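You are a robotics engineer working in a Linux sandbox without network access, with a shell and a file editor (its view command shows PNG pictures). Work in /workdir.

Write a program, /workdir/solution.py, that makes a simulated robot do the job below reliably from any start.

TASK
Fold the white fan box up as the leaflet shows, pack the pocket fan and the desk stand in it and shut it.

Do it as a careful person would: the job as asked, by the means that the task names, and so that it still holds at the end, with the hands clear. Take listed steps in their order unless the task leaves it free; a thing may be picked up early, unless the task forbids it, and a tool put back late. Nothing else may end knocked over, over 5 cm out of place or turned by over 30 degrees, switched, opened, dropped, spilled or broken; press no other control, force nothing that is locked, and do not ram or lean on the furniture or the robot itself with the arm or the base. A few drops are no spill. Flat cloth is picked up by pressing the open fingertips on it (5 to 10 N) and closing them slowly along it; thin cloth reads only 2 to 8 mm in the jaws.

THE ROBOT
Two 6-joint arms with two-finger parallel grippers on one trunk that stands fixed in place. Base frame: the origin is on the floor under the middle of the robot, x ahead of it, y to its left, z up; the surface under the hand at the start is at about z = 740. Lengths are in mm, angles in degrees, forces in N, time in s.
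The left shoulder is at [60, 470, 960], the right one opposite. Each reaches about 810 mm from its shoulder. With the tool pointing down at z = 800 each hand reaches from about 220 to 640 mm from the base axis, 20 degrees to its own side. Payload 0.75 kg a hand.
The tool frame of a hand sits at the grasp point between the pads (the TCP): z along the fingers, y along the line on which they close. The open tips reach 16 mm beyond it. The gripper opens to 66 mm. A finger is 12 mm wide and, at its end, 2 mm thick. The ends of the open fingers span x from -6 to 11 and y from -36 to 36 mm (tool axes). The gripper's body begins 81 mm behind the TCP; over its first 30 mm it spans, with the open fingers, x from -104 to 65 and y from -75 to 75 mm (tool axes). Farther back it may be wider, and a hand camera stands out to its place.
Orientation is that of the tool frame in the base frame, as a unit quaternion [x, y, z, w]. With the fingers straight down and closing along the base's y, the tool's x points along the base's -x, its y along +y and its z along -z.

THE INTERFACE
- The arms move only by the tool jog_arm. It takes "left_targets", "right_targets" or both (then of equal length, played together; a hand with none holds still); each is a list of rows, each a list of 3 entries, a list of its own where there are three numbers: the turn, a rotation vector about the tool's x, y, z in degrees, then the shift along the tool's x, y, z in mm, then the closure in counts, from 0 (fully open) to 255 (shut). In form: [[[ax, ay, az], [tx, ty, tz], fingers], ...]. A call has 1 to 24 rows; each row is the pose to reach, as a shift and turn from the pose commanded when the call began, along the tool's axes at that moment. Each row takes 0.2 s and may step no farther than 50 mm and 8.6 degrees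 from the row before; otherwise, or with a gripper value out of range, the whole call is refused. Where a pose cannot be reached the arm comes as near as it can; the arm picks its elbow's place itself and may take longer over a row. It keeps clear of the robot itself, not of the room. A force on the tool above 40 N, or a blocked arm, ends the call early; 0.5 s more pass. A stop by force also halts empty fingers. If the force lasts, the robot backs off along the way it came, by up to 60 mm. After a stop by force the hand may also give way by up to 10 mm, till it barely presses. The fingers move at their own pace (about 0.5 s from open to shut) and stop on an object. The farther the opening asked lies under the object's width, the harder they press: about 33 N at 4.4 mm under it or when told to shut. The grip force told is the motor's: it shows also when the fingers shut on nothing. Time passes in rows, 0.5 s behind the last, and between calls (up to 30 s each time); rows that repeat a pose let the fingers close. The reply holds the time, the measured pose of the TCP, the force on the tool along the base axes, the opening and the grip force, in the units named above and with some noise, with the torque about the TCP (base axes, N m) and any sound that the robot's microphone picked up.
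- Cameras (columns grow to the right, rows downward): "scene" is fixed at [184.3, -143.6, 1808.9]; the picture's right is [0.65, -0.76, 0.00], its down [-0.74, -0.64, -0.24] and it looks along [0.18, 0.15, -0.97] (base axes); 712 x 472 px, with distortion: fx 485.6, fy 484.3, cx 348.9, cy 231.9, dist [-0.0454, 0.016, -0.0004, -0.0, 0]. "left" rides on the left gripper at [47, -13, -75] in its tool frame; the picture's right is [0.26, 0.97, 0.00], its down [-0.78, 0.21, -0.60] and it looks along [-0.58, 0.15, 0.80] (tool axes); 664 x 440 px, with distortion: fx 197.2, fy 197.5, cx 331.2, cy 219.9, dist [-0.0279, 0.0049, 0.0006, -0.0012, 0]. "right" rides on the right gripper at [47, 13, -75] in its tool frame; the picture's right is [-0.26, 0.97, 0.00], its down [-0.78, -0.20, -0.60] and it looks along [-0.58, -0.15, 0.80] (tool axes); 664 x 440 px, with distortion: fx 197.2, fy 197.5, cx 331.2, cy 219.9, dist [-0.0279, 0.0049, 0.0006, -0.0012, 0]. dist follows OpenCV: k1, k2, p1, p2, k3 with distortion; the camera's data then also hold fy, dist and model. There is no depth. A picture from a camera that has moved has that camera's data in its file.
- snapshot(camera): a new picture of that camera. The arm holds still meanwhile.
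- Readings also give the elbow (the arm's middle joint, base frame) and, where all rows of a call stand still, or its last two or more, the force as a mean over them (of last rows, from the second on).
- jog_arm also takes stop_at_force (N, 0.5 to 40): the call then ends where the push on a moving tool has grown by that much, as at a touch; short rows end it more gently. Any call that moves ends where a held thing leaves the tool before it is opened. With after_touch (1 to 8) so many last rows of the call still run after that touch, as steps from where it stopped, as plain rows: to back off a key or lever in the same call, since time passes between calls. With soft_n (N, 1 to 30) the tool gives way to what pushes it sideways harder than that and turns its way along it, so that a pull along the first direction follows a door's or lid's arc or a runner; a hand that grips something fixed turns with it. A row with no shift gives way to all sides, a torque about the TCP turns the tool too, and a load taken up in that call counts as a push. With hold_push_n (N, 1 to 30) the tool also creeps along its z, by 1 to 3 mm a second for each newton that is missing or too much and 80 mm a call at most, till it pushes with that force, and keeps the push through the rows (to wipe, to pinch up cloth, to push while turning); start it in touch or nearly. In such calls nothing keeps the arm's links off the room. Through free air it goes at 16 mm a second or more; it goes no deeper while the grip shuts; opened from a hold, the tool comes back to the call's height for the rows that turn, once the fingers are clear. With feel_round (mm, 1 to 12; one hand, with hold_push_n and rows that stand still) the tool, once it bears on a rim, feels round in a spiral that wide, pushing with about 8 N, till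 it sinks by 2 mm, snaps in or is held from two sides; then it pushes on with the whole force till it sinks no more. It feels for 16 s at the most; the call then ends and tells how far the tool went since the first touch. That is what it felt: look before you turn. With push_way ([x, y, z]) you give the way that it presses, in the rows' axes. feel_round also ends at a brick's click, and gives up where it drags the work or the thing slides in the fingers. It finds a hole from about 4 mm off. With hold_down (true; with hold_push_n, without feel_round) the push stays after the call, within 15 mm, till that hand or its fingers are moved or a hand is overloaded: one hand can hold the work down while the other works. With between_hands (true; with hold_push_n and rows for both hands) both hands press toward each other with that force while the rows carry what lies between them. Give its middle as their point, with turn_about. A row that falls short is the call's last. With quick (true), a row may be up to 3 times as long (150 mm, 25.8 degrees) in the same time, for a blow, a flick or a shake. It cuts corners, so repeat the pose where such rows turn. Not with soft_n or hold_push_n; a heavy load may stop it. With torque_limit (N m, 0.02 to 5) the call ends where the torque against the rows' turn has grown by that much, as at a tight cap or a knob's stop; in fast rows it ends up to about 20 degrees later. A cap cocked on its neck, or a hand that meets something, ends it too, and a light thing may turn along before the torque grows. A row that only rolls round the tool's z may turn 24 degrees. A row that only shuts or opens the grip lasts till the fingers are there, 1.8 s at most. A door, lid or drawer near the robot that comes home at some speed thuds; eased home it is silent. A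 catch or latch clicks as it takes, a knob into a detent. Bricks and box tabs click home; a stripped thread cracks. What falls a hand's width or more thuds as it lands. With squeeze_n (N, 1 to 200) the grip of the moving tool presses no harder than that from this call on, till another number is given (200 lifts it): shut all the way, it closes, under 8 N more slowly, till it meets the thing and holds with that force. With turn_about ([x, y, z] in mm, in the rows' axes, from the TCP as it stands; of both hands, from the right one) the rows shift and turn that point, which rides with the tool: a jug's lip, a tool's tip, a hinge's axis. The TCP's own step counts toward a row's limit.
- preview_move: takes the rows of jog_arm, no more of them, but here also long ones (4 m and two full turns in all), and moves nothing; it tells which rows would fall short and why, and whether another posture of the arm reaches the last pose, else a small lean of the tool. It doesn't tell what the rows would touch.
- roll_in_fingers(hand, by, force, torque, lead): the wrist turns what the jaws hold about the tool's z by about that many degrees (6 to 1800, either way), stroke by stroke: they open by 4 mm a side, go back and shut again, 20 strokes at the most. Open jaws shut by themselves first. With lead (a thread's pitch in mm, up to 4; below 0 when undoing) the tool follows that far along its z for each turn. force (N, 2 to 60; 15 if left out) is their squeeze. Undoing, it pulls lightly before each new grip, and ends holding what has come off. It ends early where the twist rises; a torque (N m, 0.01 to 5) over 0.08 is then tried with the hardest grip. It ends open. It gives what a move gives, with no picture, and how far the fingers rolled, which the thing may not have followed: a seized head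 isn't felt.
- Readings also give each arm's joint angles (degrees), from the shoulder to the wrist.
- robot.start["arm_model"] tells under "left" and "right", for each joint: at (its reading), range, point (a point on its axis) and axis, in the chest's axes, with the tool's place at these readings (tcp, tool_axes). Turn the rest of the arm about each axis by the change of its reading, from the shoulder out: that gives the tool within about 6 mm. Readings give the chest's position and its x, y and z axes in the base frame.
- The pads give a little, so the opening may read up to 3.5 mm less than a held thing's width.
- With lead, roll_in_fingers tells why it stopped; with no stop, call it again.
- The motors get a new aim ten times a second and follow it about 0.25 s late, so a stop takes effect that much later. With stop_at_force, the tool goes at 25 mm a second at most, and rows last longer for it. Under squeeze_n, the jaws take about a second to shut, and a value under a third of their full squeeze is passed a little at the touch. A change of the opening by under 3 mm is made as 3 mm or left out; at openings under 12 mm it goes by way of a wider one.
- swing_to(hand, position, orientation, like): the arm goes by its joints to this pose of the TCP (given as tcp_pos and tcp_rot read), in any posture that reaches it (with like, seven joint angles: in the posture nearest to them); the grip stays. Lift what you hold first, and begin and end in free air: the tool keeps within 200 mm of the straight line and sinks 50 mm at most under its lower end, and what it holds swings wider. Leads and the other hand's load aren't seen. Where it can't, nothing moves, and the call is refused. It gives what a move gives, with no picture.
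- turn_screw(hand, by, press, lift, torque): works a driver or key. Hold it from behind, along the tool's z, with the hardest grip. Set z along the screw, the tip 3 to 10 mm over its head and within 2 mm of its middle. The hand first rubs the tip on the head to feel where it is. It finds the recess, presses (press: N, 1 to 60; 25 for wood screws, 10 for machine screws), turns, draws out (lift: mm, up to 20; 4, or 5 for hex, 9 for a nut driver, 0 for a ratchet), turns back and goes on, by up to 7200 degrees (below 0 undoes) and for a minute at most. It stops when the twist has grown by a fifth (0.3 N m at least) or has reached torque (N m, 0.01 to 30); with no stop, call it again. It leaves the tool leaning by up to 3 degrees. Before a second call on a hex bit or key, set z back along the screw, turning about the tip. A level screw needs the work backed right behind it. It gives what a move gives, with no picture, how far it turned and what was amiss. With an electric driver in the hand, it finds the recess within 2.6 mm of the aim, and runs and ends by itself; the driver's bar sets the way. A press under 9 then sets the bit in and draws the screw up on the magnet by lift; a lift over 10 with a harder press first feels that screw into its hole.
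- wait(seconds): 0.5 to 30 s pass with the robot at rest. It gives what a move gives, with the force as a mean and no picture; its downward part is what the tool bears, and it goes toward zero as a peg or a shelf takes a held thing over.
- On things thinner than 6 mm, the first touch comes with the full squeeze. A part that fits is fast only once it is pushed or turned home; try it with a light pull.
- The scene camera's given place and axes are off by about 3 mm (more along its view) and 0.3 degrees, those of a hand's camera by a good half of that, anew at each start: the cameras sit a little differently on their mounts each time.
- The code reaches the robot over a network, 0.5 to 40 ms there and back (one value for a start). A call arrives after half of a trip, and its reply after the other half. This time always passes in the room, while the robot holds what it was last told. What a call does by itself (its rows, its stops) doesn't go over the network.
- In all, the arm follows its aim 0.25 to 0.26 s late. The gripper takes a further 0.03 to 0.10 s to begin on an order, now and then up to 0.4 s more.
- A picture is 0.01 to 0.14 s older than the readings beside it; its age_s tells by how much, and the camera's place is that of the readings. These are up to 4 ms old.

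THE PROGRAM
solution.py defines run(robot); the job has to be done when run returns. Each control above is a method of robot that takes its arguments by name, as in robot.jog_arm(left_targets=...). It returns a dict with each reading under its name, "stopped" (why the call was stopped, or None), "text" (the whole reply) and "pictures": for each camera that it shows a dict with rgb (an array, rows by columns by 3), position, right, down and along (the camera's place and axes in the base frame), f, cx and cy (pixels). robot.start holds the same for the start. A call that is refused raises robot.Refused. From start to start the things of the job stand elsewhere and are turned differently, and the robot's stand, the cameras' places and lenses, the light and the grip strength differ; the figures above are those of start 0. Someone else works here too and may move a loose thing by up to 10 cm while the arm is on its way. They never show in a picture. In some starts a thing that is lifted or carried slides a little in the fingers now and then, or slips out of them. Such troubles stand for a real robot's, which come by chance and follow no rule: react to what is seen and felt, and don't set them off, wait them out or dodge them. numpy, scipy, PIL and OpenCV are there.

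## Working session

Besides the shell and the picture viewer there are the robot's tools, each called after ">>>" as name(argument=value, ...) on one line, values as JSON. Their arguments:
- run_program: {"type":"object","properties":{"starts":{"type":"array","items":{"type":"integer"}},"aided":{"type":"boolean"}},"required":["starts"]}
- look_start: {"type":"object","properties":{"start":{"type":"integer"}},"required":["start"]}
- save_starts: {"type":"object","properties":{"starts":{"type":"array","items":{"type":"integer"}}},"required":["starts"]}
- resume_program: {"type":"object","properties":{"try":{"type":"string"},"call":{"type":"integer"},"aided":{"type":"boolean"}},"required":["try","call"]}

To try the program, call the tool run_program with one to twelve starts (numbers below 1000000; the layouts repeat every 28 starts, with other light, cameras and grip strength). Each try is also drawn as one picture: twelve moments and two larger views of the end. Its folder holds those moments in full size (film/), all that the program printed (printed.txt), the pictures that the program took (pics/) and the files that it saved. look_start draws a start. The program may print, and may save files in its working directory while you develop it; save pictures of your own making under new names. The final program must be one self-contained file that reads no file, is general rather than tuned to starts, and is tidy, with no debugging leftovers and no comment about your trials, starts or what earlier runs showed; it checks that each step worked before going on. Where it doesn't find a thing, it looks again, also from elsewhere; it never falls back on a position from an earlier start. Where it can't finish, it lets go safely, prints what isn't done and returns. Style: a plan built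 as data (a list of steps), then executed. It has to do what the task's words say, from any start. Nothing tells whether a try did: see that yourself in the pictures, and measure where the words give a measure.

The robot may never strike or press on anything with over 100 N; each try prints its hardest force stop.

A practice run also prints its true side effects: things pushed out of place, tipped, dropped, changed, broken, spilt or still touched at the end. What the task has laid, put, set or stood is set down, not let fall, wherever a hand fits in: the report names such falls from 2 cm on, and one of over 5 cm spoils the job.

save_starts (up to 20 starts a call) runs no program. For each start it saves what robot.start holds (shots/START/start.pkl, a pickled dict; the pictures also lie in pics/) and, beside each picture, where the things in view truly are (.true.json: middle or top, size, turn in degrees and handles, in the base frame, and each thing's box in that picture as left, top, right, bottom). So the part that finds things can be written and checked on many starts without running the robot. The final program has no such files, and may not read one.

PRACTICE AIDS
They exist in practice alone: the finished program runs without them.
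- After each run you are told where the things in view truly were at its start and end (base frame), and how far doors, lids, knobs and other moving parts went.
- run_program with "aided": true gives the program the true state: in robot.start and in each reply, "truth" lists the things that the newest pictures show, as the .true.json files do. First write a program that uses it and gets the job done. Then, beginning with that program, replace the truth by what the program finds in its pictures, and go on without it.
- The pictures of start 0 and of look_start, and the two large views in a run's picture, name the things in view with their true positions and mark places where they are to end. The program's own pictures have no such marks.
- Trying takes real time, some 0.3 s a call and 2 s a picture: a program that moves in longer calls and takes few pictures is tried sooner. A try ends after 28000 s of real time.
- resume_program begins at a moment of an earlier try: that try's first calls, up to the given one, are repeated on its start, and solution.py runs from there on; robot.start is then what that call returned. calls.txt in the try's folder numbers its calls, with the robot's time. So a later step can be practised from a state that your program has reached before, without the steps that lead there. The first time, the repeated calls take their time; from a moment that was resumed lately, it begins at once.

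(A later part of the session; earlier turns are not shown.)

```bash
cd /workdir && ls && wc -l src/*.py dev/harness.py dev/newlib.py dev/dry2.py && cat src/p1_geometry.py src/p2*.py
```

```text
dev
pics
runs
shots
solution.py
src
start0
   93 src/p1_geometry.py
  134 src/p2_blank.py
  221 src/p3_vision.py
  255 src/p4_arms.py
  135 src/p5_job.py
  449 src/p6_handling.py
   87 src/p7_plan.py
   97 dev/harness.py
   35 dev/newlib.py
   34 dev/dry2.py
 1540 total
"""Folds the white fan box from its flat blank, packs the fan and the stand in it and shuts it.

The card springs back to a little over half of the angle it was bent to, so each panel is bent well
past its place. The box frame has its origin under the middle of the base, u toward the far side
wall, v toward the front wall and z up. Lengths are in mm, angles in degrees, forces in N.
"""
from collections import namedtuple
from functools import partial

import cv2
import numpy as np
from scipy.ndimage import map_coordinates
from scipy.optimize import least_squares
from scipy.spatial import cKDTree
from scipy.spatial.transform import Rotation

TABLE = 740.
HANDS = ('left', 'right')
OTHER = {'left': 'right', 'right': 'left'}
SIDE = {'left': 1, 'right': -1}


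class Trouble(Exception):
    """A step cannot go on as it was planned."""


# ---------------------------------------------------------------- geometry

def pose(position=(0, 0, 0), rotation=None):
    T = np.eye(4)
    T[:3, 3] = position
    if rotation is not None:
        T[:3, :3] = rotation
    return T


def inv(T):
    return pose(-T[:3, :3].T @ T[:3, 3], T[:3, :3].T)


def apply(T, points):
    return np.asarray(points, float) @ T[:3, :3].T + T[:3, 3]


def turn(vector):
    return cv2.Rodrigues(np.radians(np.asarray(vector, float)))[0]


def turn_of(R):
    return np.degrees(Rotation.from_matrix(R).as_rotvec())


def twist(x):
    return pose(x[:3], turn(x[3:6]))


def gap(A, B):
    """The shift and the turn that lead from B to A."""
    return np.r_[A[:3, 3] - B[:3, 3], turn_of(A[:3, :3] @ B[:3, :3].T)]


def blend(A, B, t):
    return pose(A[:3, 3] * (1 - t) + B[:3, 3] * t, A[:3, :3] @ turn(t * turn_of(A[:3, :3].T @ B[:3, :3])))


def level(x, y, yaw, z=TABLE):
    return pose([x, y, z], turn([0, 0, yaw]))


def place_of(T):
    return np.array([T[0, 3], T[1, 3], np.degrees(np.arctan2(T[1, 0], T[0, 0]))])


def unit(angle):
    return np.array([np.cos(np.radians(angle)), np.sin(np.radians(angle))])


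def wrap(angle, half=180):
    return (angle + half) % (2 * half) - half


def normed(vectors):
    return vectors / (np.linalg.norm(vectors, axis=-1, keepdims=True) + 1e-9)


def span(low, high, step):
    return np.arange(low, high + step / 2, step)


def grid(*axes):
    return np.stack(np.meshgrid(*axes, indexing='ij'), -1).reshape(-1, len(axes))


# ---------------------------------------------------------------- the blank

CARD = 2.8
HALF = CARD / 2
Panel = namedtuple('Panel', 'parent point axis outline')


def both_halves(points):
    return points + [(-u, v) for u, v in points[::-1]]


def make_panels():
    """Each panel with the panel it hangs on, a point and the axis of its crease, and its flat outline."""
    panels = {
        'base': Panel(None, None, None, both_halves([(126.5, -64.1), (126.5, 64.1)])),
        'front': Panel('base', (0, 64.1), (1, 0), both_halves([(127.5, 64.1), (127.5, 117.2)])),
        'rim': Panel('front', (0, 117.2), (1, 0), both_halves([(123.5, 117.2), (123.5, 123.9)])),
        'inner': Panel('rim', (0, 123.9), (1, 0), both_halves(
            [(123.5, 123.9), (120.5, 175.5), (87.5, 175.5), (85.5, 178.5), (54.5, 178.5), (52.5, 175.5)])),
        'back': Panel('base', (0, -64.1), (-1, 0), both_halves([(126.5, -117), (126.5, -64.1)])),
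        'lid': Panel('back', (0, -117), (-1, 0), both_halves([(122, -235.2), (122, -117)])),
        'flap': Panel('lid', (0, -235.2), (-1, 0), both_halves([(105, -279.7), (117, -235.2)]))}
    side = np.array([(126.5, -60.7), (179.7, -60.7), (179.7, 60.7), (126.5, 60.7)])
    ear = np.array([(129.8, 60.7), (177.5, 60.7), (177.5, 101), (167.7, 120.7), (129.8, 120.7)])
    wing = np.array([(122, -123.5), (132, -126.5), (141, -133), (150, -143), (159, -157), (167, -172),
                     (167, -211), (122, -228)])
    for su, end in ((1, 'far'), (-1, 'near')):
        panels[f'{end} side'] = Panel('base', (su * 126.5, 0), (0, -su), side * (su, 1))
        panels[f'{end} front ear'] = Panel(f'{end} side', (0, 60.7), (1, 0), ear * (su, 1))
        panels[f'{end} back ear'] = Panel(f'{end} side', (0, -60.7), (-1, 0), ear * (su, -1))
        panels[f'{end} wing'] = Panel('lid', (su * 122, 0), (0, -su), wing * (su, 1))
    return panels


class Blank:
    """The shape of the card at given folds, and which of its edges a camera sees."""
    panels = make_panels()
    names = list(panels)
    hinges = names[1:]

    def __init__(self):
        self.map = np.full((1200, 1200), -1, np.int32)
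        samples = []
        for k, panel in enumerate(self.panels.values()):
            outline = np.array(panel.outline, float)
            cv2.fillPoly(self.map, [np.round(outline * 2 + 600).astype(np.int32)], k)
            outward = np.sign(cv2.contourArea(outline.astype(np.float32), True))
            for a, b in zip(outline, np.roll(outline, -1, 0)):
                count, along = max(1, int(np.linalg.norm(b - a) / 5)), normed(b - a)
                for t in (np.arange(count) + .5) / count:
                    samples.append([*(a + t * (b - a)), HALF, outward * along[1], -outward * along[0], 0, k])
        samples = np.array(samples)
        self.point, self.outward, self.panel = samples[:, :3], samples[:, 3:6], samples[:, 6].astype(int)
        self.is_cut = self.panel_at(self.point + 1.2 * self.outward) < 0
        self.carried = np.array([[self.hangs_on(name, hinge) for hinge in self.hinges] for name in self.names])

    def hangs_on(self, name, hinge):
        return name is not None and (name == hinge or self.hangs_on(self.panels[name].parent, hinge))

    def panel_at(self, flat_points):
        cell = np.clip(np.round(flat_points[:, :2] * 2 + 600), 0, 1199).astype(int)
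        return self.map[cell[:, 1], cell[:, 0]]

    def frames(self, folds):
        frames = {'base': np.eye(4)}
        for name in self.hinges:
            parent, point, axis, _ = self.panels[name]
            R, point = turn(np.r_[axis, 0] * folds[name]), np.r_[point, HALF]
            frames[name] = frames[parent] @ pose(point - R @ point, R)
        return np.array(list(frames.values()))

    def first_hits(self, frames, eye, targets, but=-1):
        """Where the rays from eye to the targets first meet a panel, as a share of their length."""
        nearest = np.full(len(targets), np.inf)
        for k, frame in enumerate(frames):
            origin, rays = apply(inv(frame), eye), (targets - eye) @ frame[:3, :3]
            share = (HALF - origin[2]) / np.where(np.abs(rays[:, 2]) < 1e-6, 1e-6, rays[:, 2])
            hit = (share > 0) & (self.panel_at(origin + share[:, None] * rays) == k) & (but != k)
            nearest = np.where(hit, np.minimum(nearest, share), nearest)
        return nearest

    def white_rims(self, frames, eye, focal):
        """Points where a white face ends against the table or a brown cut edge, as seen from eye.

        Returns the points, the ways out of the face across the view, their panels and whether the
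        table lies behind them.
        """
        frame = frames[self.panel]
        middle = np.einsum('nij,nj->ni', frame[:, :3, :3], self.point) + frame[:, :3, 3]
        outward = np.einsum('nij,nj->ni', frame[:, :3, :3], self.outward)
        distance, sight = np.linalg.norm(eye - middle, axis=1), normed(eye - middle)
        squareness = (frame[:, :3, 2] * sight).sum(1)
        points = middle + HALF * np.sign(squareness)[:, None] * frame[:, :3, 2]
        across = normed(np.cross(np.cross(frame[:, :3, 2], outward), sight))
        across *= np.sign((across * outward).sum(1))[:, None]
        pixel = distance / focal
        hidden = self.first_hits(frames, eye, points - 1.5 * outward, self.panel) < 1 - 2 / distance
        bare = np.isinf(self.first_hits(frames, eye, points + (3.5 * pixel)[:, None] * across))
        cut_shows = self.is_cut & (CARD * (outward * sight).sum(1) > .8 * pixel)
        seen = ~hidden & (np.abs(squareness) > .12) & (bare | cut_shows)
        return points[seen], across[seen], self.panel[seen], bare[seen]

    def footprint(self, folds):
        """Points on the card as it shows from above, and points on the table around it."""
        u, v = span(-216, 216, 12), span(-312, 216, 12)
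        points = np.c_[grid(u, v), np.zeros(len(u) * len(v))]
        share = self.first_hits(self.frames(folds), np.array([0, 0, 1e4]), points)
        covered = np.isfinite(share)
        points[covered, 2] = 1e4 * (1 - share[covered])
        near = cv2.dilate(covered.reshape(len(u), -1).astype(np.uint8), np.ones((5, 5), np.uint8)).ravel() > 0
        return points[covered][::5], points[near & ~covered][::3]


BLANK = Blank()


def disc(x, radius, angles):
    return [(x + radius * unit(a)[0], radius * unit(a)[1]) for a in angles]


def fan_outline(grow):
    handle = [(x, s * (15 + grow)) for x in span(8, 72, 16) for s in (1, -1)]
    return disc(-42, 38 + grow, span(45, 315, 30)) + handle + [(80 + grow, y) for y in (-8, 0, 8)]


def stand_outline(grow):
    return disc(0, 23 + grow, span(0, 340, 20))


Thing = namedtuple('Thing', 'colour outline height turns')
THINGS = {'fan': Thing('purple', fan_outline, 22, span(0, 345, 15)),
          'stand': Thing('white', stand_outline, 17, [0])}
```

```bash
cd /workdir && cat src/p3*.py
```

```text
# ---------------------------------------------------------------- pictures

def camera_pose(picture):
    axes = np.array([picture['right'], picture['down'], picture['along']]).T
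    return pose(picture['position'], Rotation.from_matrix(axes).as_matrix())


def sample(image, pixels, order=1):
    return map_coordinates(image, [pixels[..., 1], pixels[..., 0]], order=order, mode='nearest')


def colour_cast(picture):
    """The colour of the brightest things in a picture, which are white ones as a rule."""
    pixels = picture['rgb'][::3, ::3].reshape(-1, 3) + 8.
    low, high = np.percentile(pixels[:, 2], [93, 98])
    white = np.median(pixels[(pixels[:, 2] >= low) & (pixels[:, 2] <= high)], 0)
    return white / white[1]


class View:
    """A picture with the pose of its camera, its colours and the rims of the white faces in it."""

    def __init__(self, camera, picture, eye, cast):
        self.camera, self.picture, self.eye, self.focal = camera, picture, eye, picture['f']
        image = cv2.GaussianBlur(((picture['rgb'] + 8.) / cast).astype(np.float32), (0, 0), .8)
        red, green, blue = cv2.split(image)
        warmth = np.log(red / blue)
        wood = green[(np.abs(warmth - .42) < .1) & (green > 50)]
        light = green / (np.median(wood) if len(wood) > 1000 else 115)
        purple = np.clip(8 * np.minimum(np.log(blue / green) - .06, np.log(red / green) + .02), 0, 1) * (light > .25)
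        self.dark = (light < .55) | ((light < .72) & (warmth < .15))
        self.colours = {'purple': purple,
                        'white': np.clip((.3 - warmth) * 5, 0, 1) * (light > .9) * (1 - purple),
                        'wood': np.clip((warmth - .1) * 5, 0, 1) * (light > .3)}
        self.find_edges(red, blue, warmth, light)

    def find_edges(self, red, blue, warmth, light):
        slope = np.dstack([cv2.Sobel(blue, cv2.CV_32F, 1, 0), cv2.Sobel(blue, cv2.CV_32F, 0, 1)]) / 8
        steepness = np.linalg.norm(slope, axis=2)
        rows, columns = np.nonzero((steepness > 4) & (light > .45))
        pixels, normals = np.c_[columns, rows].astype(float), -normed(slope[rows, columns])
        before, here, after = (sample(steepness, pixels + d * normals) for d in (-1, 0, 1))
        crest = (here >= before) & (here > after)
        pixels += normals * (.5 * (before - after) / np.minimum(before - 2 * here + after, -1e-6))[:, None]
        pixels, normals = pixels[crest], normals[crest]

        def beside(image, d):
            return sample(image, pixels + d * normals)

        white = (np.abs(beside(warmth, -2) - .08) < .2) & (beside(light, -2) > .7)
        brown = (beside(warmth, 1.3) > beside(warmth, -2) + .04) & (beside(red, 1.3) > .25 * beside(red, -2))
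        table = (beside(warmth, 3.5) > beside(warmth, -3) + .15) & (beside(blue, -3) > 1.25 * beside(blue, 3.5))
        edges = np.c_[pixels, normals]
        self.edges, self.trees = {False: edges[white & brown], True: edges[white & brown & table]}, {}

    def project(self, points):
        """Pixels of points in the camera's frame."""
        p = self.picture
        x, y = (points[..., i] / np.maximum(points[..., 2], 1e-3) for i in (0, 1))
        k1, k2, p1, p2, k3 = p['dist']
        r = np.minimum(x * x + y * y, 6)
        s = 1 + r * (k1 + r * (k2 + r * k3))
        return np.stack([p['f'] * (x * s + 2 * p1 * x * y + p2 * (r + 2 * x * x)) + p['cx'],
                         p['fy'] * (y * s + p1 * (r + 2 * y * y) + 2 * p2 * x * y) + p['cy']], -1)

    def cells(self, points):
        """Rows and columns of points in the camera's frame, and whether the picture holds them."""
        pixels = np.round(np.clip(self.project(points), -1, 9999)).astype(int)
        height, width = self.dark.shape
        shown = (points[..., 2] > 10) & (pixels >= 4).all(-1) & (pixels < (width - 4, height - 4)).all(-1)
        return pixels[..., 1] * shown, pixels[..., 0] * shown, shown

    def match(self, eye, frames, reach):
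        """Pairs the card's rims with the nearest like edges; eye is the camera's pose in the box frame."""
        points, across, panel, bare = BLANK.white_rims(frames, eye[:3, 3], self.focal)
        local = apply(inv(eye), points)
        rows, columns, shown = self.cells(local)
        coarse = reach > 6
        keep = shown & ~self.dark[rows, columns] & (bare | (not coarse))
        points, across, panel, local = points[keep], across[keep] @ eye[:3, :3], panel[keep], local[keep]
        pixels = self.project(local)
        along = normed(self.project(local + np.cross(across, normed(local))) - pixels)
        normals = np.c_[along[:, 1], -along[:, 0]]
        normals *= np.sign((normals * (self.project(local + across) - pixels)).sum(1))[:, None]
        edges = np.r_[self.edges[coarse], [[-1e4, 0, 0, 0]]]
        if reach not in self.trees:
            self.trees[reach] = cKDTree(edges * (1, 1, 1.5 * reach, 1.5 * reach))
        distance, nearest = self.trees[reach].query(np.c_[pixels, 1.5 * reach * normals])
        miss = ((pixels - edges[nearest, :2]) * normals).sum(1)
        found = distance < 1.3 * reach
        return points, local, panel, normals, np.where(found, miss, 0), found


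Fit = namedtuple('Fit', 'box folds eyes knowledge found share')


def fit_card(views, box, folds, box_doubt, fold_doubt, eye_doubt, reaches=(12, 7, 4, 4, 2.5, 2.5)):
    """Fits the box's place, its folds and a small error of each camera to the edges in the views.

    The doubts are standard deviations about the values given.
    """
    hinges = BLANK.hinges
    doubt = np.r_[box_doubt, [fold_doubt.get(name, 1e-3) for name in hinges], np.concatenate(eye_doubt)]
    x, shared = np.zeros(len(doubt)), 3 + len(hinges)

    def state():
        return (box @ level(*x[:3], z=0), {name: folds[name] + d for name, d in zip(hinges, x[3:])},
                [view.eye @ twist(d) for view, d in zip(views, x[shared:].reshape(-1, 6))])

    for reach in np.repeat(reaches, 2):
        now, angles, eyes = state()
        frames = BLANK.frames(angles)
        axes = np.array([F[:3, :3] @ np.r_[BLANK.panels[name].axis, 0] for name, F in zip(hinges, frames[1:])])
        pivots = np.array([apply(F, np.r_[BLANK.panels[name].point, HALF]) for name, F in zip(hinges, frames[1:])])
        knowledge, pull, found_all = np.zeros((len(x), len(x))), x / doubt ** 2, []
        for i, (view, eye) in enumerate(zip(views, eyes)):
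            eye = inv(now) @ eye
            points, local, panel, normals, miss, found = view.match(eye, frames, reach)
            sideways = np.c_[normals, -(normals * local[:, :2]).sum(1) / local[:, 2]] * view.focal / local[:, 2:]
            slope = sideways @ eye[:3, :3].T
            J = np.zeros((len(points), len(x)))
            J[:, :3] = np.c_[slope[:, :2], np.radians(np.cross(points, slope)[:, 2])]
            swings = np.cross(axes, points[:, None] - pivots)
            J[:, 3:shared] = np.radians((swings * slope[:, None]).sum(2)) * BLANK.carried[panel]
            J[:, shared + 6 * i:shared + 6 * i + 6] = -np.c_[sideways, np.radians(np.cross(local, sideways))]
            weight = found / (1 + (4 * miss / reach) ** 2) * min(1, (4 / reach) ** 2)
            knowledge += J.T @ (J * weight[:, None])
            pull += J.T @ (weight * miss)
            found_all.append(found)
        x -= np.linalg.solve(knowledge + np.diag(doubt ** -2), pull)
    found = np.concatenate(found_all)
    return Fit(*state(), knowledge, found.sum(), found.sum() / max(len(found), 1))


def read_card(views, box, folds, changed=()):
    """The box's place and folds; the hinges named as changed are tried through their whole range."""
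    eye_doubt = [(1.5, 1.5, 2, .15, .15, .15) if view.camera == 'scene' else (.7, .7, .7, .15, .15, .15) for view in views]
    fold_doubt = {name: 3 for name in BLANK.hinges if folds[name] or name in changed}
    fit = fit_card(views, box, folds, (10, 10, 4), fold_doubt, eye_doubt)
    if not changed:
        return fit
    expected, folds = folds, dict(fit.folds)

    def agreement(name, angle, settled):
        frames, total = BLANK.frames({**folds, name: angle}), -abs(angle - expected[name]) / 30
        for view, eye in zip(views, fit.eyes):
            panel, _, miss, found = view.match(inv(fit.box) @ eye, frames, 2.5)[2:]
            total += (found * np.exp(-(miss / 1.6) ** 2 / 2) - .3)[settled[panel]].sum()
        return total

    for i, name in enumerate(changed):
        settled = ~BLANK.carried[:, [BLANK.hinges.index(later) for later in changed[i + 1:]]].any(1)
        angles = span(-39 if 'ear' in name else 0, 120, 3)
        folds[name] = max(angles, key=lambda angle: agreement(name, angle, settled))
    return fit_card(views, fit.box, folds, (5, 5, 2), fold_doubt, eye_doubt, (4, 4, 2.5, 2.5))


def search(views, colour, inside, around, places):
    """The place (x, y, yaw) where the inside points show the colour and those around show wood."""
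    points, best = np.r_[inside, around], (-np.inf, None)
    for yaw in np.unique(places[:, 2]):
        here = places[places[:, 2] == yaw]
        turned = apply(level(0, 0, yaw), points)
        for chunk in np.array_split(here, 1 + len(here) * len(points) // 100000):
            has, lacks = np.zeros((2, len(chunk), len(points)))
            for view in views:
                rows, columns, shown = view.cells(apply(inv(view.eye), turned + chunk[:, None] * (1, 1, 0)))
                has += view.colours[colour][rows, columns] * shown
                lacks += view.colours['wood'][rows, columns] * shown
            evidence = (has - lacks) / np.maximum(has + lacks, 1)
            parts = np.array([evidence[:, :len(inside)].mean(1), -evidence[:, len(inside):].mean(1)])
            score = .5 * (parts.min(0) + parts.mean(0))
            if score.max() > best[0]:
                best = score.max(), chunk[score.argmax()]
    return best


def find_thing(views, name, places):
    """The place of the fan or the stand, and how well it shows (1 at best)."""
    thing = THINGS[name]

    def ring(grow, heights):
        return np.array([(x, y, z) for x, y in thing.outline(grow) for z in heights])

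    score, place = search(views, thing.colour, ring(-6, [thing.height]), ring(14, [thing.height / 2]), places)
    heights = (2, thing.height - 2)
    for step in (3, 1):
        shifts = span(-3, 3, 1) * step
        near = place + grid(shifts, shifts, shifts if len(thing.turns) > 1 else [0])
        place = search(views, thing.colour, ring(-1 - step, heights), ring(1 + step, heights), near)[1]
    return score, place


FINGER_OUTLINE = np.array([[13.3, 13.8, -10], [8.35, .55, 16.95], [-1.5, .1, 15.75], [-10.85, 2.65, -10]])


def fit_mount(views, mount):
    """Corrects a hand camera's place on its gripper by the outline of the open fingers in its pictures."""
    grey = cv2.GaussianBlur(np.mean([view.picture['rgb'].mean(2) for view in views], 0), (0, 0), .7)
    points, ways = [], []
    for sign in (1, -1):
        corners = (FINGER_OUTLINE + (0, 33, 0)) * (1, sign, 1)
        for a, b, margin, count in zip(corners, corners[1:], (.06, .22, .06), (12, 5, 12)):
            points += [a + t * (b - a) for t in np.linspace(margin, 1 - margin, count)]
            ways += [sign * (b - a)] * count

    def pixels_at(shift, ahead=0):
        return views[0].project(apply(inv(pose(shift) @ mount), np.array(points) + ahead * np.array(ways)))

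    shift = np.zeros(3)
    for reach in (9, 4, 2.5):
        pixels, steps = pixels_at(shift), span(-reach, reach, .25)
        along = normed(pixels_at(shift, .01) - pixels)
        normals = np.c_[-along[:, 1], along[:, 0]]
        rise = np.gradient(sample(grey, pixels[:, None] + steps[:, None] * normals[:, None], 3), axis=1)
        edges, clear = pixels + steps[rise.argmax(1), None] * normals, rise.max(1) > 1.2
        shift = least_squares(lambda s: np.r_[((pixels_at(s) - edges) * normals).sum(1)[clear] / .3, s / 2],
                              shift, loss='cauchy').x
    return pose(shift) @ mount
```

```bash
cd /workdir && cat src/p4*.py src/p5*.py
```

```text
# ---------------------------------------------------------------- arms

JOINTS = [0, 1, 3, 4, 5, 6]
TIP, TIP_HALF, OPEN = pose([3.4, 0, 16.35]), 5, 66
DOWN = np.diag([-1., 1, -1])
# Per joint: degrees of sag and of unread flex per N m of weight, degrees of friction, N m per degree.
SAG, FLEX = np.array([0, .114, .125, .6, .2, .8]), np.array([0, 0, 0, 0, .45, 0])
FRICTION, STIFFNESS = np.array([.03, .88, .5, .17, .26, .15]), np.array([3, 4.4, 4, .85, 2.5, .6])

Aim = namedtuple('Aim', 'pose width push', defaults=(None, None, None))


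class Slipped(Trouble):
    """What the jaws held has left them."""


def attitude(facing, lean=0, tilt=0):
    """A hand whose fingers point down and, by lean, toward facing; its jaws close across that way."""
    return turn([0, 0, facing]) @ turn([tilt, 0, 0]) @ turn([0, -lean, 0]) @ DOWN


def finger_at(point, R, finger=0, width=OPEN):
    """The pose that puts the lowest corner of one fingertip (+1 or -1 along the tool's y) at point."""
    return pose(point - R[:, 1] * finger * width / 2 + R[:, 0] * TIP_HALF * np.clip(8 * R[2, 0], -1, 1), R)


def pushing(x, y, z):
    return Aim(push=(x, y, z))


class Arm:
    """One arm: where its fingertips truly are, and which orders take them to a pose with a push."""

    def __init__(self, name, start):
        model, chest = start['arm_model'][name], np.array(start['chest position'])
        self.name, self.zero, self.limits = name, np.array(model['at'])[JOINTS], np.array(model['range'])[JOINTS]
        self.points, self.axes = np.array(model['point'])[JOINTS] + chest, normed(np.array(model['axis'])[JOINTS])
        self.home = pose(model['tcp'] + chest, Rotation.from_matrix(np.array(model['tool_axes']).T).as_matrix())
        tool = pose(start[name + '_tcp_pos'], Rotation.from_quat(start[name + '_tcp_rot']).as_matrix())
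        self.mount, self.mount_error = inv(tool) @ camera_pose(start['pictures'][name]), np.eye(4)
        self.offsets, self.bias, self.closure = np.zeros(6), np.zeros((2, 6)), 0
        self.read(start)
        self.let_be()

    def read(self, reply):
        angles = np.array(reply[self.name + '_joint angles'])[JOINTS]
        T, J = self.jacobian(angles)
        miss = reply[self.name + '_tcp_pos'] - T[:3, 3]
        self.angles = angles + J[:3].T @ np.linalg.solve(J[:3] @ J[:3].T + 2.7 * np.eye(3), miss)
        self.width, self.grip_force = reply[self.name + '_grip_width'], reply[self.name + '_gripper_force']

    def let_be(self):
        """Takes the place where the arm stands as its aim."""
        self.aim, self.way, self.push = self.angles, np.zeros(6), np.zeros(3)
        self.ordered = self.order()

    def chain(self, angles):
        M, points, axes = np.eye(4), [], []
        for point, axis, angle in zip(self.points, self.axes, angles - self.zero):
            points.append(apply(M, point))
            axes.append(M[:3, :3] @ axis)
            R = turn(axis * angle)
            M = M @ pose(point - R @ point, R)
        return M @ self.home, np.array(points), np.array(axes)

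    def jacobian(self, angles):
        T, points, axes = self.chain(angles)
        return T, np.r_[np.radians(np.cross(axes, T[:3, 3] - points)).T, axes.T]

    def torques(self, angles, push=(0, 0, 0)):
        """The torques on the joints from the arm's weight and for a push of the fingertips."""
        T, p, axes = self.chain(angles)
        centres = np.array([(p[1] + p[2]) / 2, .4 * p[2] + .6 * p[3], (p[3] + p[4]) / 2, (p[4] + p[5]) / 2,
                            apply(T, [-15, 0, -95])])
        borne = np.triu(np.ones((6, 6)))[:, 1:] * [.8, .75, .4, .1, .8]
        levers = borne @ centres - borne.sum(1)[:, None] * p
        return ((axes * np.cross(levers, [0, 0, -9.81])).sum(1) / 1000,
                (axes * np.cross((T @ TIP)[:3, 3] - p, push)).sum(1) / 1000)

    def errors(self, angles):
        return self.offsets + FLEX * self.torques(angles)[0]

    def tip(self, angles=None):
        angles = self.angles if angles is None else angles
        return self.chain(angles + self.errors(angles))[0] @ TIP

    def eye(self, angles=None):
        return self.tip(angles) @ inv(TIP) @ self.mount @ self.mount_error

    def lag(self):
        return (self.tip(self.aim) - self.tip())[:3, 3]

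    def solve(self, tip, angles):
        """The joint readings that put the fingertips at a pose, in the posture of the readings given."""
        goal, scale = tip @ inv(TIP), np.array([1, 1, 1, 3.5, 3.5, 3.5])
        for _ in range(40):
            T, J = self.jacobian(angles + self.errors(angles))
            miss, J = gap(goal, T) * scale, J * scale[:, None]
            if np.abs(miss).max() < .05:
                break
            step = np.linalg.solve(J.T @ J + .008 * np.eye(6), J.T @ miss)
            angles = np.clip(angles + step * min(1, 23 / np.abs(step).max()), *(self.limits + (2.5, -2.5)).T)
        if np.linalg.norm(miss) > 1 or angles[2] < 14:
            raise Trouble(f'the {self.name} arm cannot reach {tip[:3, 3].round()}')
        return angles

    def reaches(self, tip):
        try:
            return self.solve(tip, self.aim)[2] > 24
        except Trouble:
            return False

    def order(self):
        """The tool pose to order so that the soft joints come to rest at their aim."""
        weight, push = self.torques(self.aim, self.push)
        bias = np.where(self.way > 0, *self.bias) * np.abs(self.way)
        return self.chain(self.aim + FRICTION * self.way - SAG * weight + bias + push / STIFFNESS)[0]

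    def plan(self, aims, frame, step, swing):
        """Rows (order, closure) that lead through aims given in frame; the last becomes the arm's aim."""
        rows, here, closure = [], self.tip(self.aim), self.closure
        for aim in aims:
            aim = aim if isinstance(aim, Aim) else Aim(aim)
            there = here if aim.pose is None else frame @ aim.pose
            closures = closure, closure if aim.width is None else 255 * (1 - aim.width / OPEN)
            pushes = self.push, self.push if aim.push is None else frame[:3, :3] @ aim.push
            count = parts_for(here, there, step, swing)
            for t in np.arange(1, count + 1) / count:
                angles = self.solve(blend(here, there, t), self.aim)
                self.way = np.clip(self.way + (angles - self.aim) / .06, -1, 1)
                self.aim, self.push = angles, (1 - t) * pushes[0] + t * pushes[1]
                rows.append((self.order(), (1 - t) * closures[0] + t * closures[1]))
            here, closure = there, closures[1]
        return rows


def parts_for(A, B, step, swing):
    d = gap(B, A)
    return max(1, int(np.ceil(max(np.linalg.norm(d[:3]) / step, np.linalg.norm(d[3:]) / swing))))


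class Hands:
    """Moves both arms. Poses and pushes are given in the box frame unless another is named."""

    def __init__(self, robot):
        self.robot, self.box, self.clicks = robot, level(0, 0, 0), 0
        self.arms = {hand: Arm(hand, robot.start) for hand in HANDS}

    def call(self, control, **arguments):
        try:
            reply = getattr(self.robot, control)(**arguments)
        except self.robot.Refused as refusal:
            raise Trouble(f'{control} was refused: {refusal}') from refusal
        if 'left_tcp_pos' in reply:
            for arm in self.arms.values():
                arm.read(reply)
        self.clicks += sum(line.count('click') for line in reply['text'].split('\n') if 'heard' in line)
        return reply

    def wait(self, seconds):
        self.call('wait', seconds=seconds)

    def swing(self, hand, tip):
        """Goes by the joints to a pose in the base frame; from then on the arm's order is known exactly."""
        arm = self.arms[hand]
        angles = arm.solve(tip, arm.angles)
        tool = arm.chain(angles)[0]
        self.call('swing_to', hand=hand, position=tool[:3, 3].tolist(), like=np.insert(angles, 2, 0).tolist(),
                  orientation=Rotation.from_matrix(tool[:3, :3]).as_quat().tolist())
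        arm.let_be()
        arm.ordered = tool

    def play(self, rows, **options):
        """Sends each hand's rows, split into steps and calls of the size that the robot takes."""
        rows = {hand: [(self.arms[hand].ordered, self.arms[hand].closure)] + own for hand, own in rows.items()}
        fine = []
        for before, after in zip(zip(*rows.values()), list(zip(*rows.values()))[1:]):
            count = max(parts_for(a[0], b[0], 48, 8.4) for a, b in zip(before, after))
            fine += [[(blend(a[0], b[0], (k + 1) / count), b[1]) for a, b in zip(before, after)] for k in range(count)]
        for part in np.array_split(np.arange(len(fine)), int(np.ceil(len(fine) / 24))):
            for i, hand in enumerate(rows):
                arm = self.arms[hand]
                moves = [(inv(arm.ordered) @ fine[k][i][0], fine[k][i][1]) for k in part]
                options[hand + '_targets'] = [[turn_of(T[:3, :3]).tolist(), T[:3, 3].tolist(), int(round(closure))]
                                              for T, closure in moves]
                arm.ordered, arm.closure = fine[part[-1]][i]
            reply = self.call('jog_arm', **options)
            if reply['stopped'] or 'out of reach' in reply['text']:
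                for arm in self.arms.values():
                    arm.let_be()
                reason = str(reply['stopped'] or 'a pose was out of reach')
                raise (Slipped if 'left the tool' in reason else Trouble)(reason)

    def go(self, frame=None, step=30, swing=7, rest=0, squeeze=None, **paths):
        frame = self.box if frame is None else frame
        rows = {hand: self.arms[hand].plan(aims, frame, step, swing) for hand, aims in paths.items()}
        count = max(map(len, rows.values())) + rest
        self.play({hand: own + own[-1:] * (count - len(own)) for hand, own in rows.items()},
                  **({'squeeze_n': squeeze} if squeeze else {}))

    def grip(self, hand, width, squeeze=200, rest=3):
        self.go(rest=rest, squeeze=squeeze, **{hand: [Aim(width=width)]})

    def follow(self, most, step=5, **paths):
        """Goes through aims one at a time and adds up to most N to their pushes against the lag."""
        trims = {hand: np.zeros(3) for hand in paths}
        for aims in zip(*paths.values()):
            self.go(step=step, **{hand: [aim._replace(push=aim.push + trims[hand])] for hand, aim in zip(paths, aims)})
            for hand in paths:
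                trims[hand] = np.clip(trims[hand] + .3 * self.arms[hand].lag() @ self.box[:3, :3], -most, most)

    def press_on(self, hand, most, tries=4):
        """Pushes harder the way the hand is pushing, with most N at most, till it has got to its aim."""
        arm = self.arms[hand]
        way = normed(arm.push)
        for _ in range(tries):
            lag, force = way @ arm.lag(), way @ arm.push
            more = np.clip(.5 * lag, .3 - force, most - force)
            if abs(lag) < 1 or abs(more) < .2:
                return
            arm.push = arm.push + more * way
            if lag > 0:
                arm.way = np.sign(np.round(arm.solve(pose(3 * way) @ arm.tip(arm.aim), arm.aim) - arm.aim, 1))
            self.play({hand: [(arm.order(), arm.closure)]})

    def settle(self, hand):
        """Takes a hand in free air to within a millimetre of its aim and learns its joints' friction."""
        arm = self.arms[hand]
        for _ in range(3):
            if np.linalg.norm(arm.lag()) < 1:
                return
            miss = arm.aim - arm.angles
            arm.bias = np.clip(arm.bias + .6 * miss * [arm.way > .9, arm.way < -.9], -.5, .5)
            arm.way = np.sign(miss) * (np.abs(miss) > .07)
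            self.play({hand: [(arm.order(), arm.closure)]})

    def aimed(self, hand):
        arm = self.arms[hand]
        return inv(self.box) @ arm.tip(arm.aim)

    def risen(self, hand, height):
        T = self.aimed(hand)
        T[2, 3] = max(T[2, 3], height)
        return T

    def lift_off(self, *hands, height=110):
        self.go(step=12, **{hand: [pushing(0, 0, 0), self.risen(hand, 25), self.risen(hand, height)] for hand in hands})

    def lean_for(self, hand, least, pose_at, frame=None):
        """The smallest lean, from least on, with which the arm reaches pose_at(lean) without stretching."""
        frame = self.box if frame is None else frame
        leans = span(least, least + 30, 5)
        return next((lean for lean in leans if self.arms[hand].reaches(frame @ pose_at(lean))), leans[-1])


# ---------------------------------------------------------------- what is known of the work

PARKED = {hand: pose([310, SIDE[hand] * 400, TABLE + 230], attitude(-15 * SIDE[hand], 12)) for hand in HANDS}
# Poses of the left hand (x, y, height, facing, lean, roll) from which its camera sees the flat blank.
CALIBRATION_POSES = [(330, 200, 130, -90, 0, 0), (400, 160, 90, -50, 20, 30), (330, 60, 130, -90, 20, -50),
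                     (440, 40, 110, -45, 35, -30), (320, -30, 110, -80, 30, 40), (300, 120, 90, -120, 10, 0)]
# Poses of the left hand (x, y, facing) from which its camera sees its half of the table.
LOOKOUTS = [(310, 400, -15), (450, 380, 0), (400, 300, -80), (400, 480, -90)]


class Job(Hands):
    """The hands with what the cameras have shown: the box's place and folds, the fan and the stand."""

    def __init__(self, robot):
        super().__init__(robot)
        self.folds, self.peaks = dict.fromkeys(BLANK.hinges, 0.), {}
        self.places, self.packed, self.first_x, self.attempt = {}, set(), None, 0
        self.scene_error, self.calibrated = np.eye(4), False
        self.casts = {camera: [] for camera in ('scene',) + HANDS}

    def eye_of(self, camera, picture, angles=None):
        return camera_pose(picture) @ self.scene_error if camera == 'scene' else self.arms[camera].eye(angles)

    def snap(self, camera):
        picture = self.call('snapshot', camera=camera)['pictures'][camera]
        self.casts[camera].append(colour_cast(picture))
        return View(camera, picture, self.eye_of(camera, picture), np.median(self.casts[camera], 0))

    def park(self):
        for hand in HANDS:
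            self.swing(hand, PARKED[hand])

    def look_out(self, hand, k):
        x, y, facing = LOOKOUTS[k]
        self.go(np.eye(4), step=45, **{hand: [pose([x, SIDE[hand] * y, TABLE + 230], attitude(SIDE[hand] * facing, 12))]})
        return self.snap(hand)

    def search_box(self, views):
        places = grid(span(220, 580, 14), span(-260, 260, 14), span(-60, 60, 6))
        score, place = search(views, 'white', *BLANK.footprint(self.folds), places)
        if score < .2:
            raise Trouble('the box was not found')
        self.box = level(*place)

    def calibrate(self, sightings):
        """Fits the joints' offsets and the cameras' errors to (view, joint readings) of the flat blank."""
        box, seen = self.box, []
        for view, angles in sightings:
            view.eye = self.eye_of(view.camera, view.picture, angles)
            fit = fit_card([view], box, self.folds, [1e-3] * 3, {}, [(30, 30, 30, 10, 10, 10)], (40, 25, 15, 8, 4, 2.5, 2.5))
            if fit.found > 60 and fit.share > .55:
                spread = np.linalg.inv(fit.knowledge[-6:, -6:]) + np.diag([.4] * 3 + [.08] * 3) ** 2
                seen.append((view, angles, inv(box) @ fit.eyes[0], np.linalg.cholesky(np.linalg.inv(spread)).T))
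        doubt = np.r_[50, 50, 20, 3, 3, 5, .3, .3, .3, [1, 1, 1, 2, 2, 2.5, .3, .3, .3, .2, .2, .2] * 2]

        def misfit(x):
            self.box, self.scene_error = box @ level(*x[:3], z=0), twist(x[3:9])
            for arm, own in zip(self.arms.values(), x[9:].reshape(2, 12)):
                arm.offsets, arm.mount_error = own[:6], twist(own[6:])
            return np.concatenate([x / doubt] + [
                weight @ gap(inv(self.box @ eye) @ self.eye_of(view.camera, view.picture, angles), np.eye(4))
                for view, angles, eye, weight in seen])

        solution = least_squares(misfit, np.zeros(len(doubt)), x_scale=doubt, loss='soft_l1', f_scale=3, max_nfev=12)
        good = np.linalg.norm(misfit(solution.x)[len(doubt):].reshape(-1, 6), axis=1) < 10
        return all(sum(ok for ok, (view, *_) in zip(good, seen) if view.camera == hand) >= 5 for hand in HANDS)

    def survey(self, changed=(), hands=HANDS, behind=110):
        """Looks at the box from the front and from behind, and finds it anew if it is not where it was."""
        for last in (False, True):
            stand = level(*np.clip(place_of(self.box), (300, -120, -20), (440, 150, 20)))
            self.go(step=40, **{hand: [self.risen(hand, 150), Aim(inv(self.box) @ stand @ pose(
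                [0, 110 if hand == 'left' else -behind, 170], attitude(-90 * SIDE[hand], 27)), OPEN)] for hand in hands})
            views = [self.snap(camera) for camera in ('scene', *hands)]
            fit = read_card(views, self.box, self.folds, changed)
            if fit.share < .6:
                known = self.box
                self.search_box(views)
                other = read_card(views, self.box, self.folds, changed)
                fit, self.box = max(fit, other, key=lambda f: f.found), known
            shift = np.linalg.norm(gap(fit.box, self.box)[:2])
            if fit.share > .45 and fit.found > 100:
                self.box, self.folds = fit.box, fit.folds
                if shift < 30 or last:
                    return
        raise Trouble('the box does not look as it should')

    def glance(self, hand):
        """Corrects the box's place by the camera of a hand that is about to touch it."""
        fit = fit_card([self.snap(hand)], self.box, self.folds, (6, 6, 2), {}, [(.5, .5, .5, .1, .1, .1)])
        if fit.share < .45 and fit.found > 10:
            raise Trouble('the box is no longer where it was')
        if fit.found > 50:
            self.box = fit.box

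    def locate(self, name, hand):
        """Finds the fan or the stand on the table, from more and more places till it shows well."""
        places = grid(span(170, 730, 10), span(-650, 650, 10), THINGS[name].turns)
        card = apply(self.box, BLANK.footprint(self.folds)[0])
        if name == 'stand':
            places = places[cKDTree(card[:, :2]).query(places[:, :2])[0] > 25]
        views = []
        for looker, k in [(looker, k) for looker in (hand, OTHER[hand]) for k in range(len(LOOKOUTS))]:
            views.append(self.look_out(looker, k))
            score, place = find_thing(views + [self.snap('scene')] * (k == 0), name, places)
            if score > .7:
                self.places[name] = place
                return
        raise Trouble(f'the {name} was not found')


def get_bearings(job):
    """Finds the blank, calibrates both arms on it, and finds the fan and the stand."""
    job.park()
    scene = job.snap('scene')
    job.search_box([scene] + [job.look_out(hand, 2) for hand in HANDS if job.attempt])
    job.box = read_card([scene], job.box, job.folds).box
    job.first_x = job.first_x or job.box[0, 3]
    sightings = [(scene, None)]
    for hand in HANDS:
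        arm, s, own = job.arms[hand], SIDE[hand], []
        for x, y, z, facing, lean, roll in CALIBRATION_POSES:
            position = [x, s * y + np.clip(job.box[1, 3] - 30, -150, 120) / 2, TABLE + z]
            job.go(np.eye(4), step=45, **{hand: [pose(position, attitude(s * facing, lean) @ turn([0, 0, s * roll]))]})
            own.append((job.snap(hand), arm.angles))
        job.go(np.eye(4), step=45, **{hand: [PARKED[hand]]})
        arm.mount = fit_mount([view for view, _ in own], arm.mount)
        sightings += own
    if not (job.calibrate(sightings) or job.calibrate(sightings)):
        raise Trouble('the pictures of the blank do not agree')
    job.locate('fan', 'left')
    job.locate('stand', 'right')
    job.calibrated = True
```

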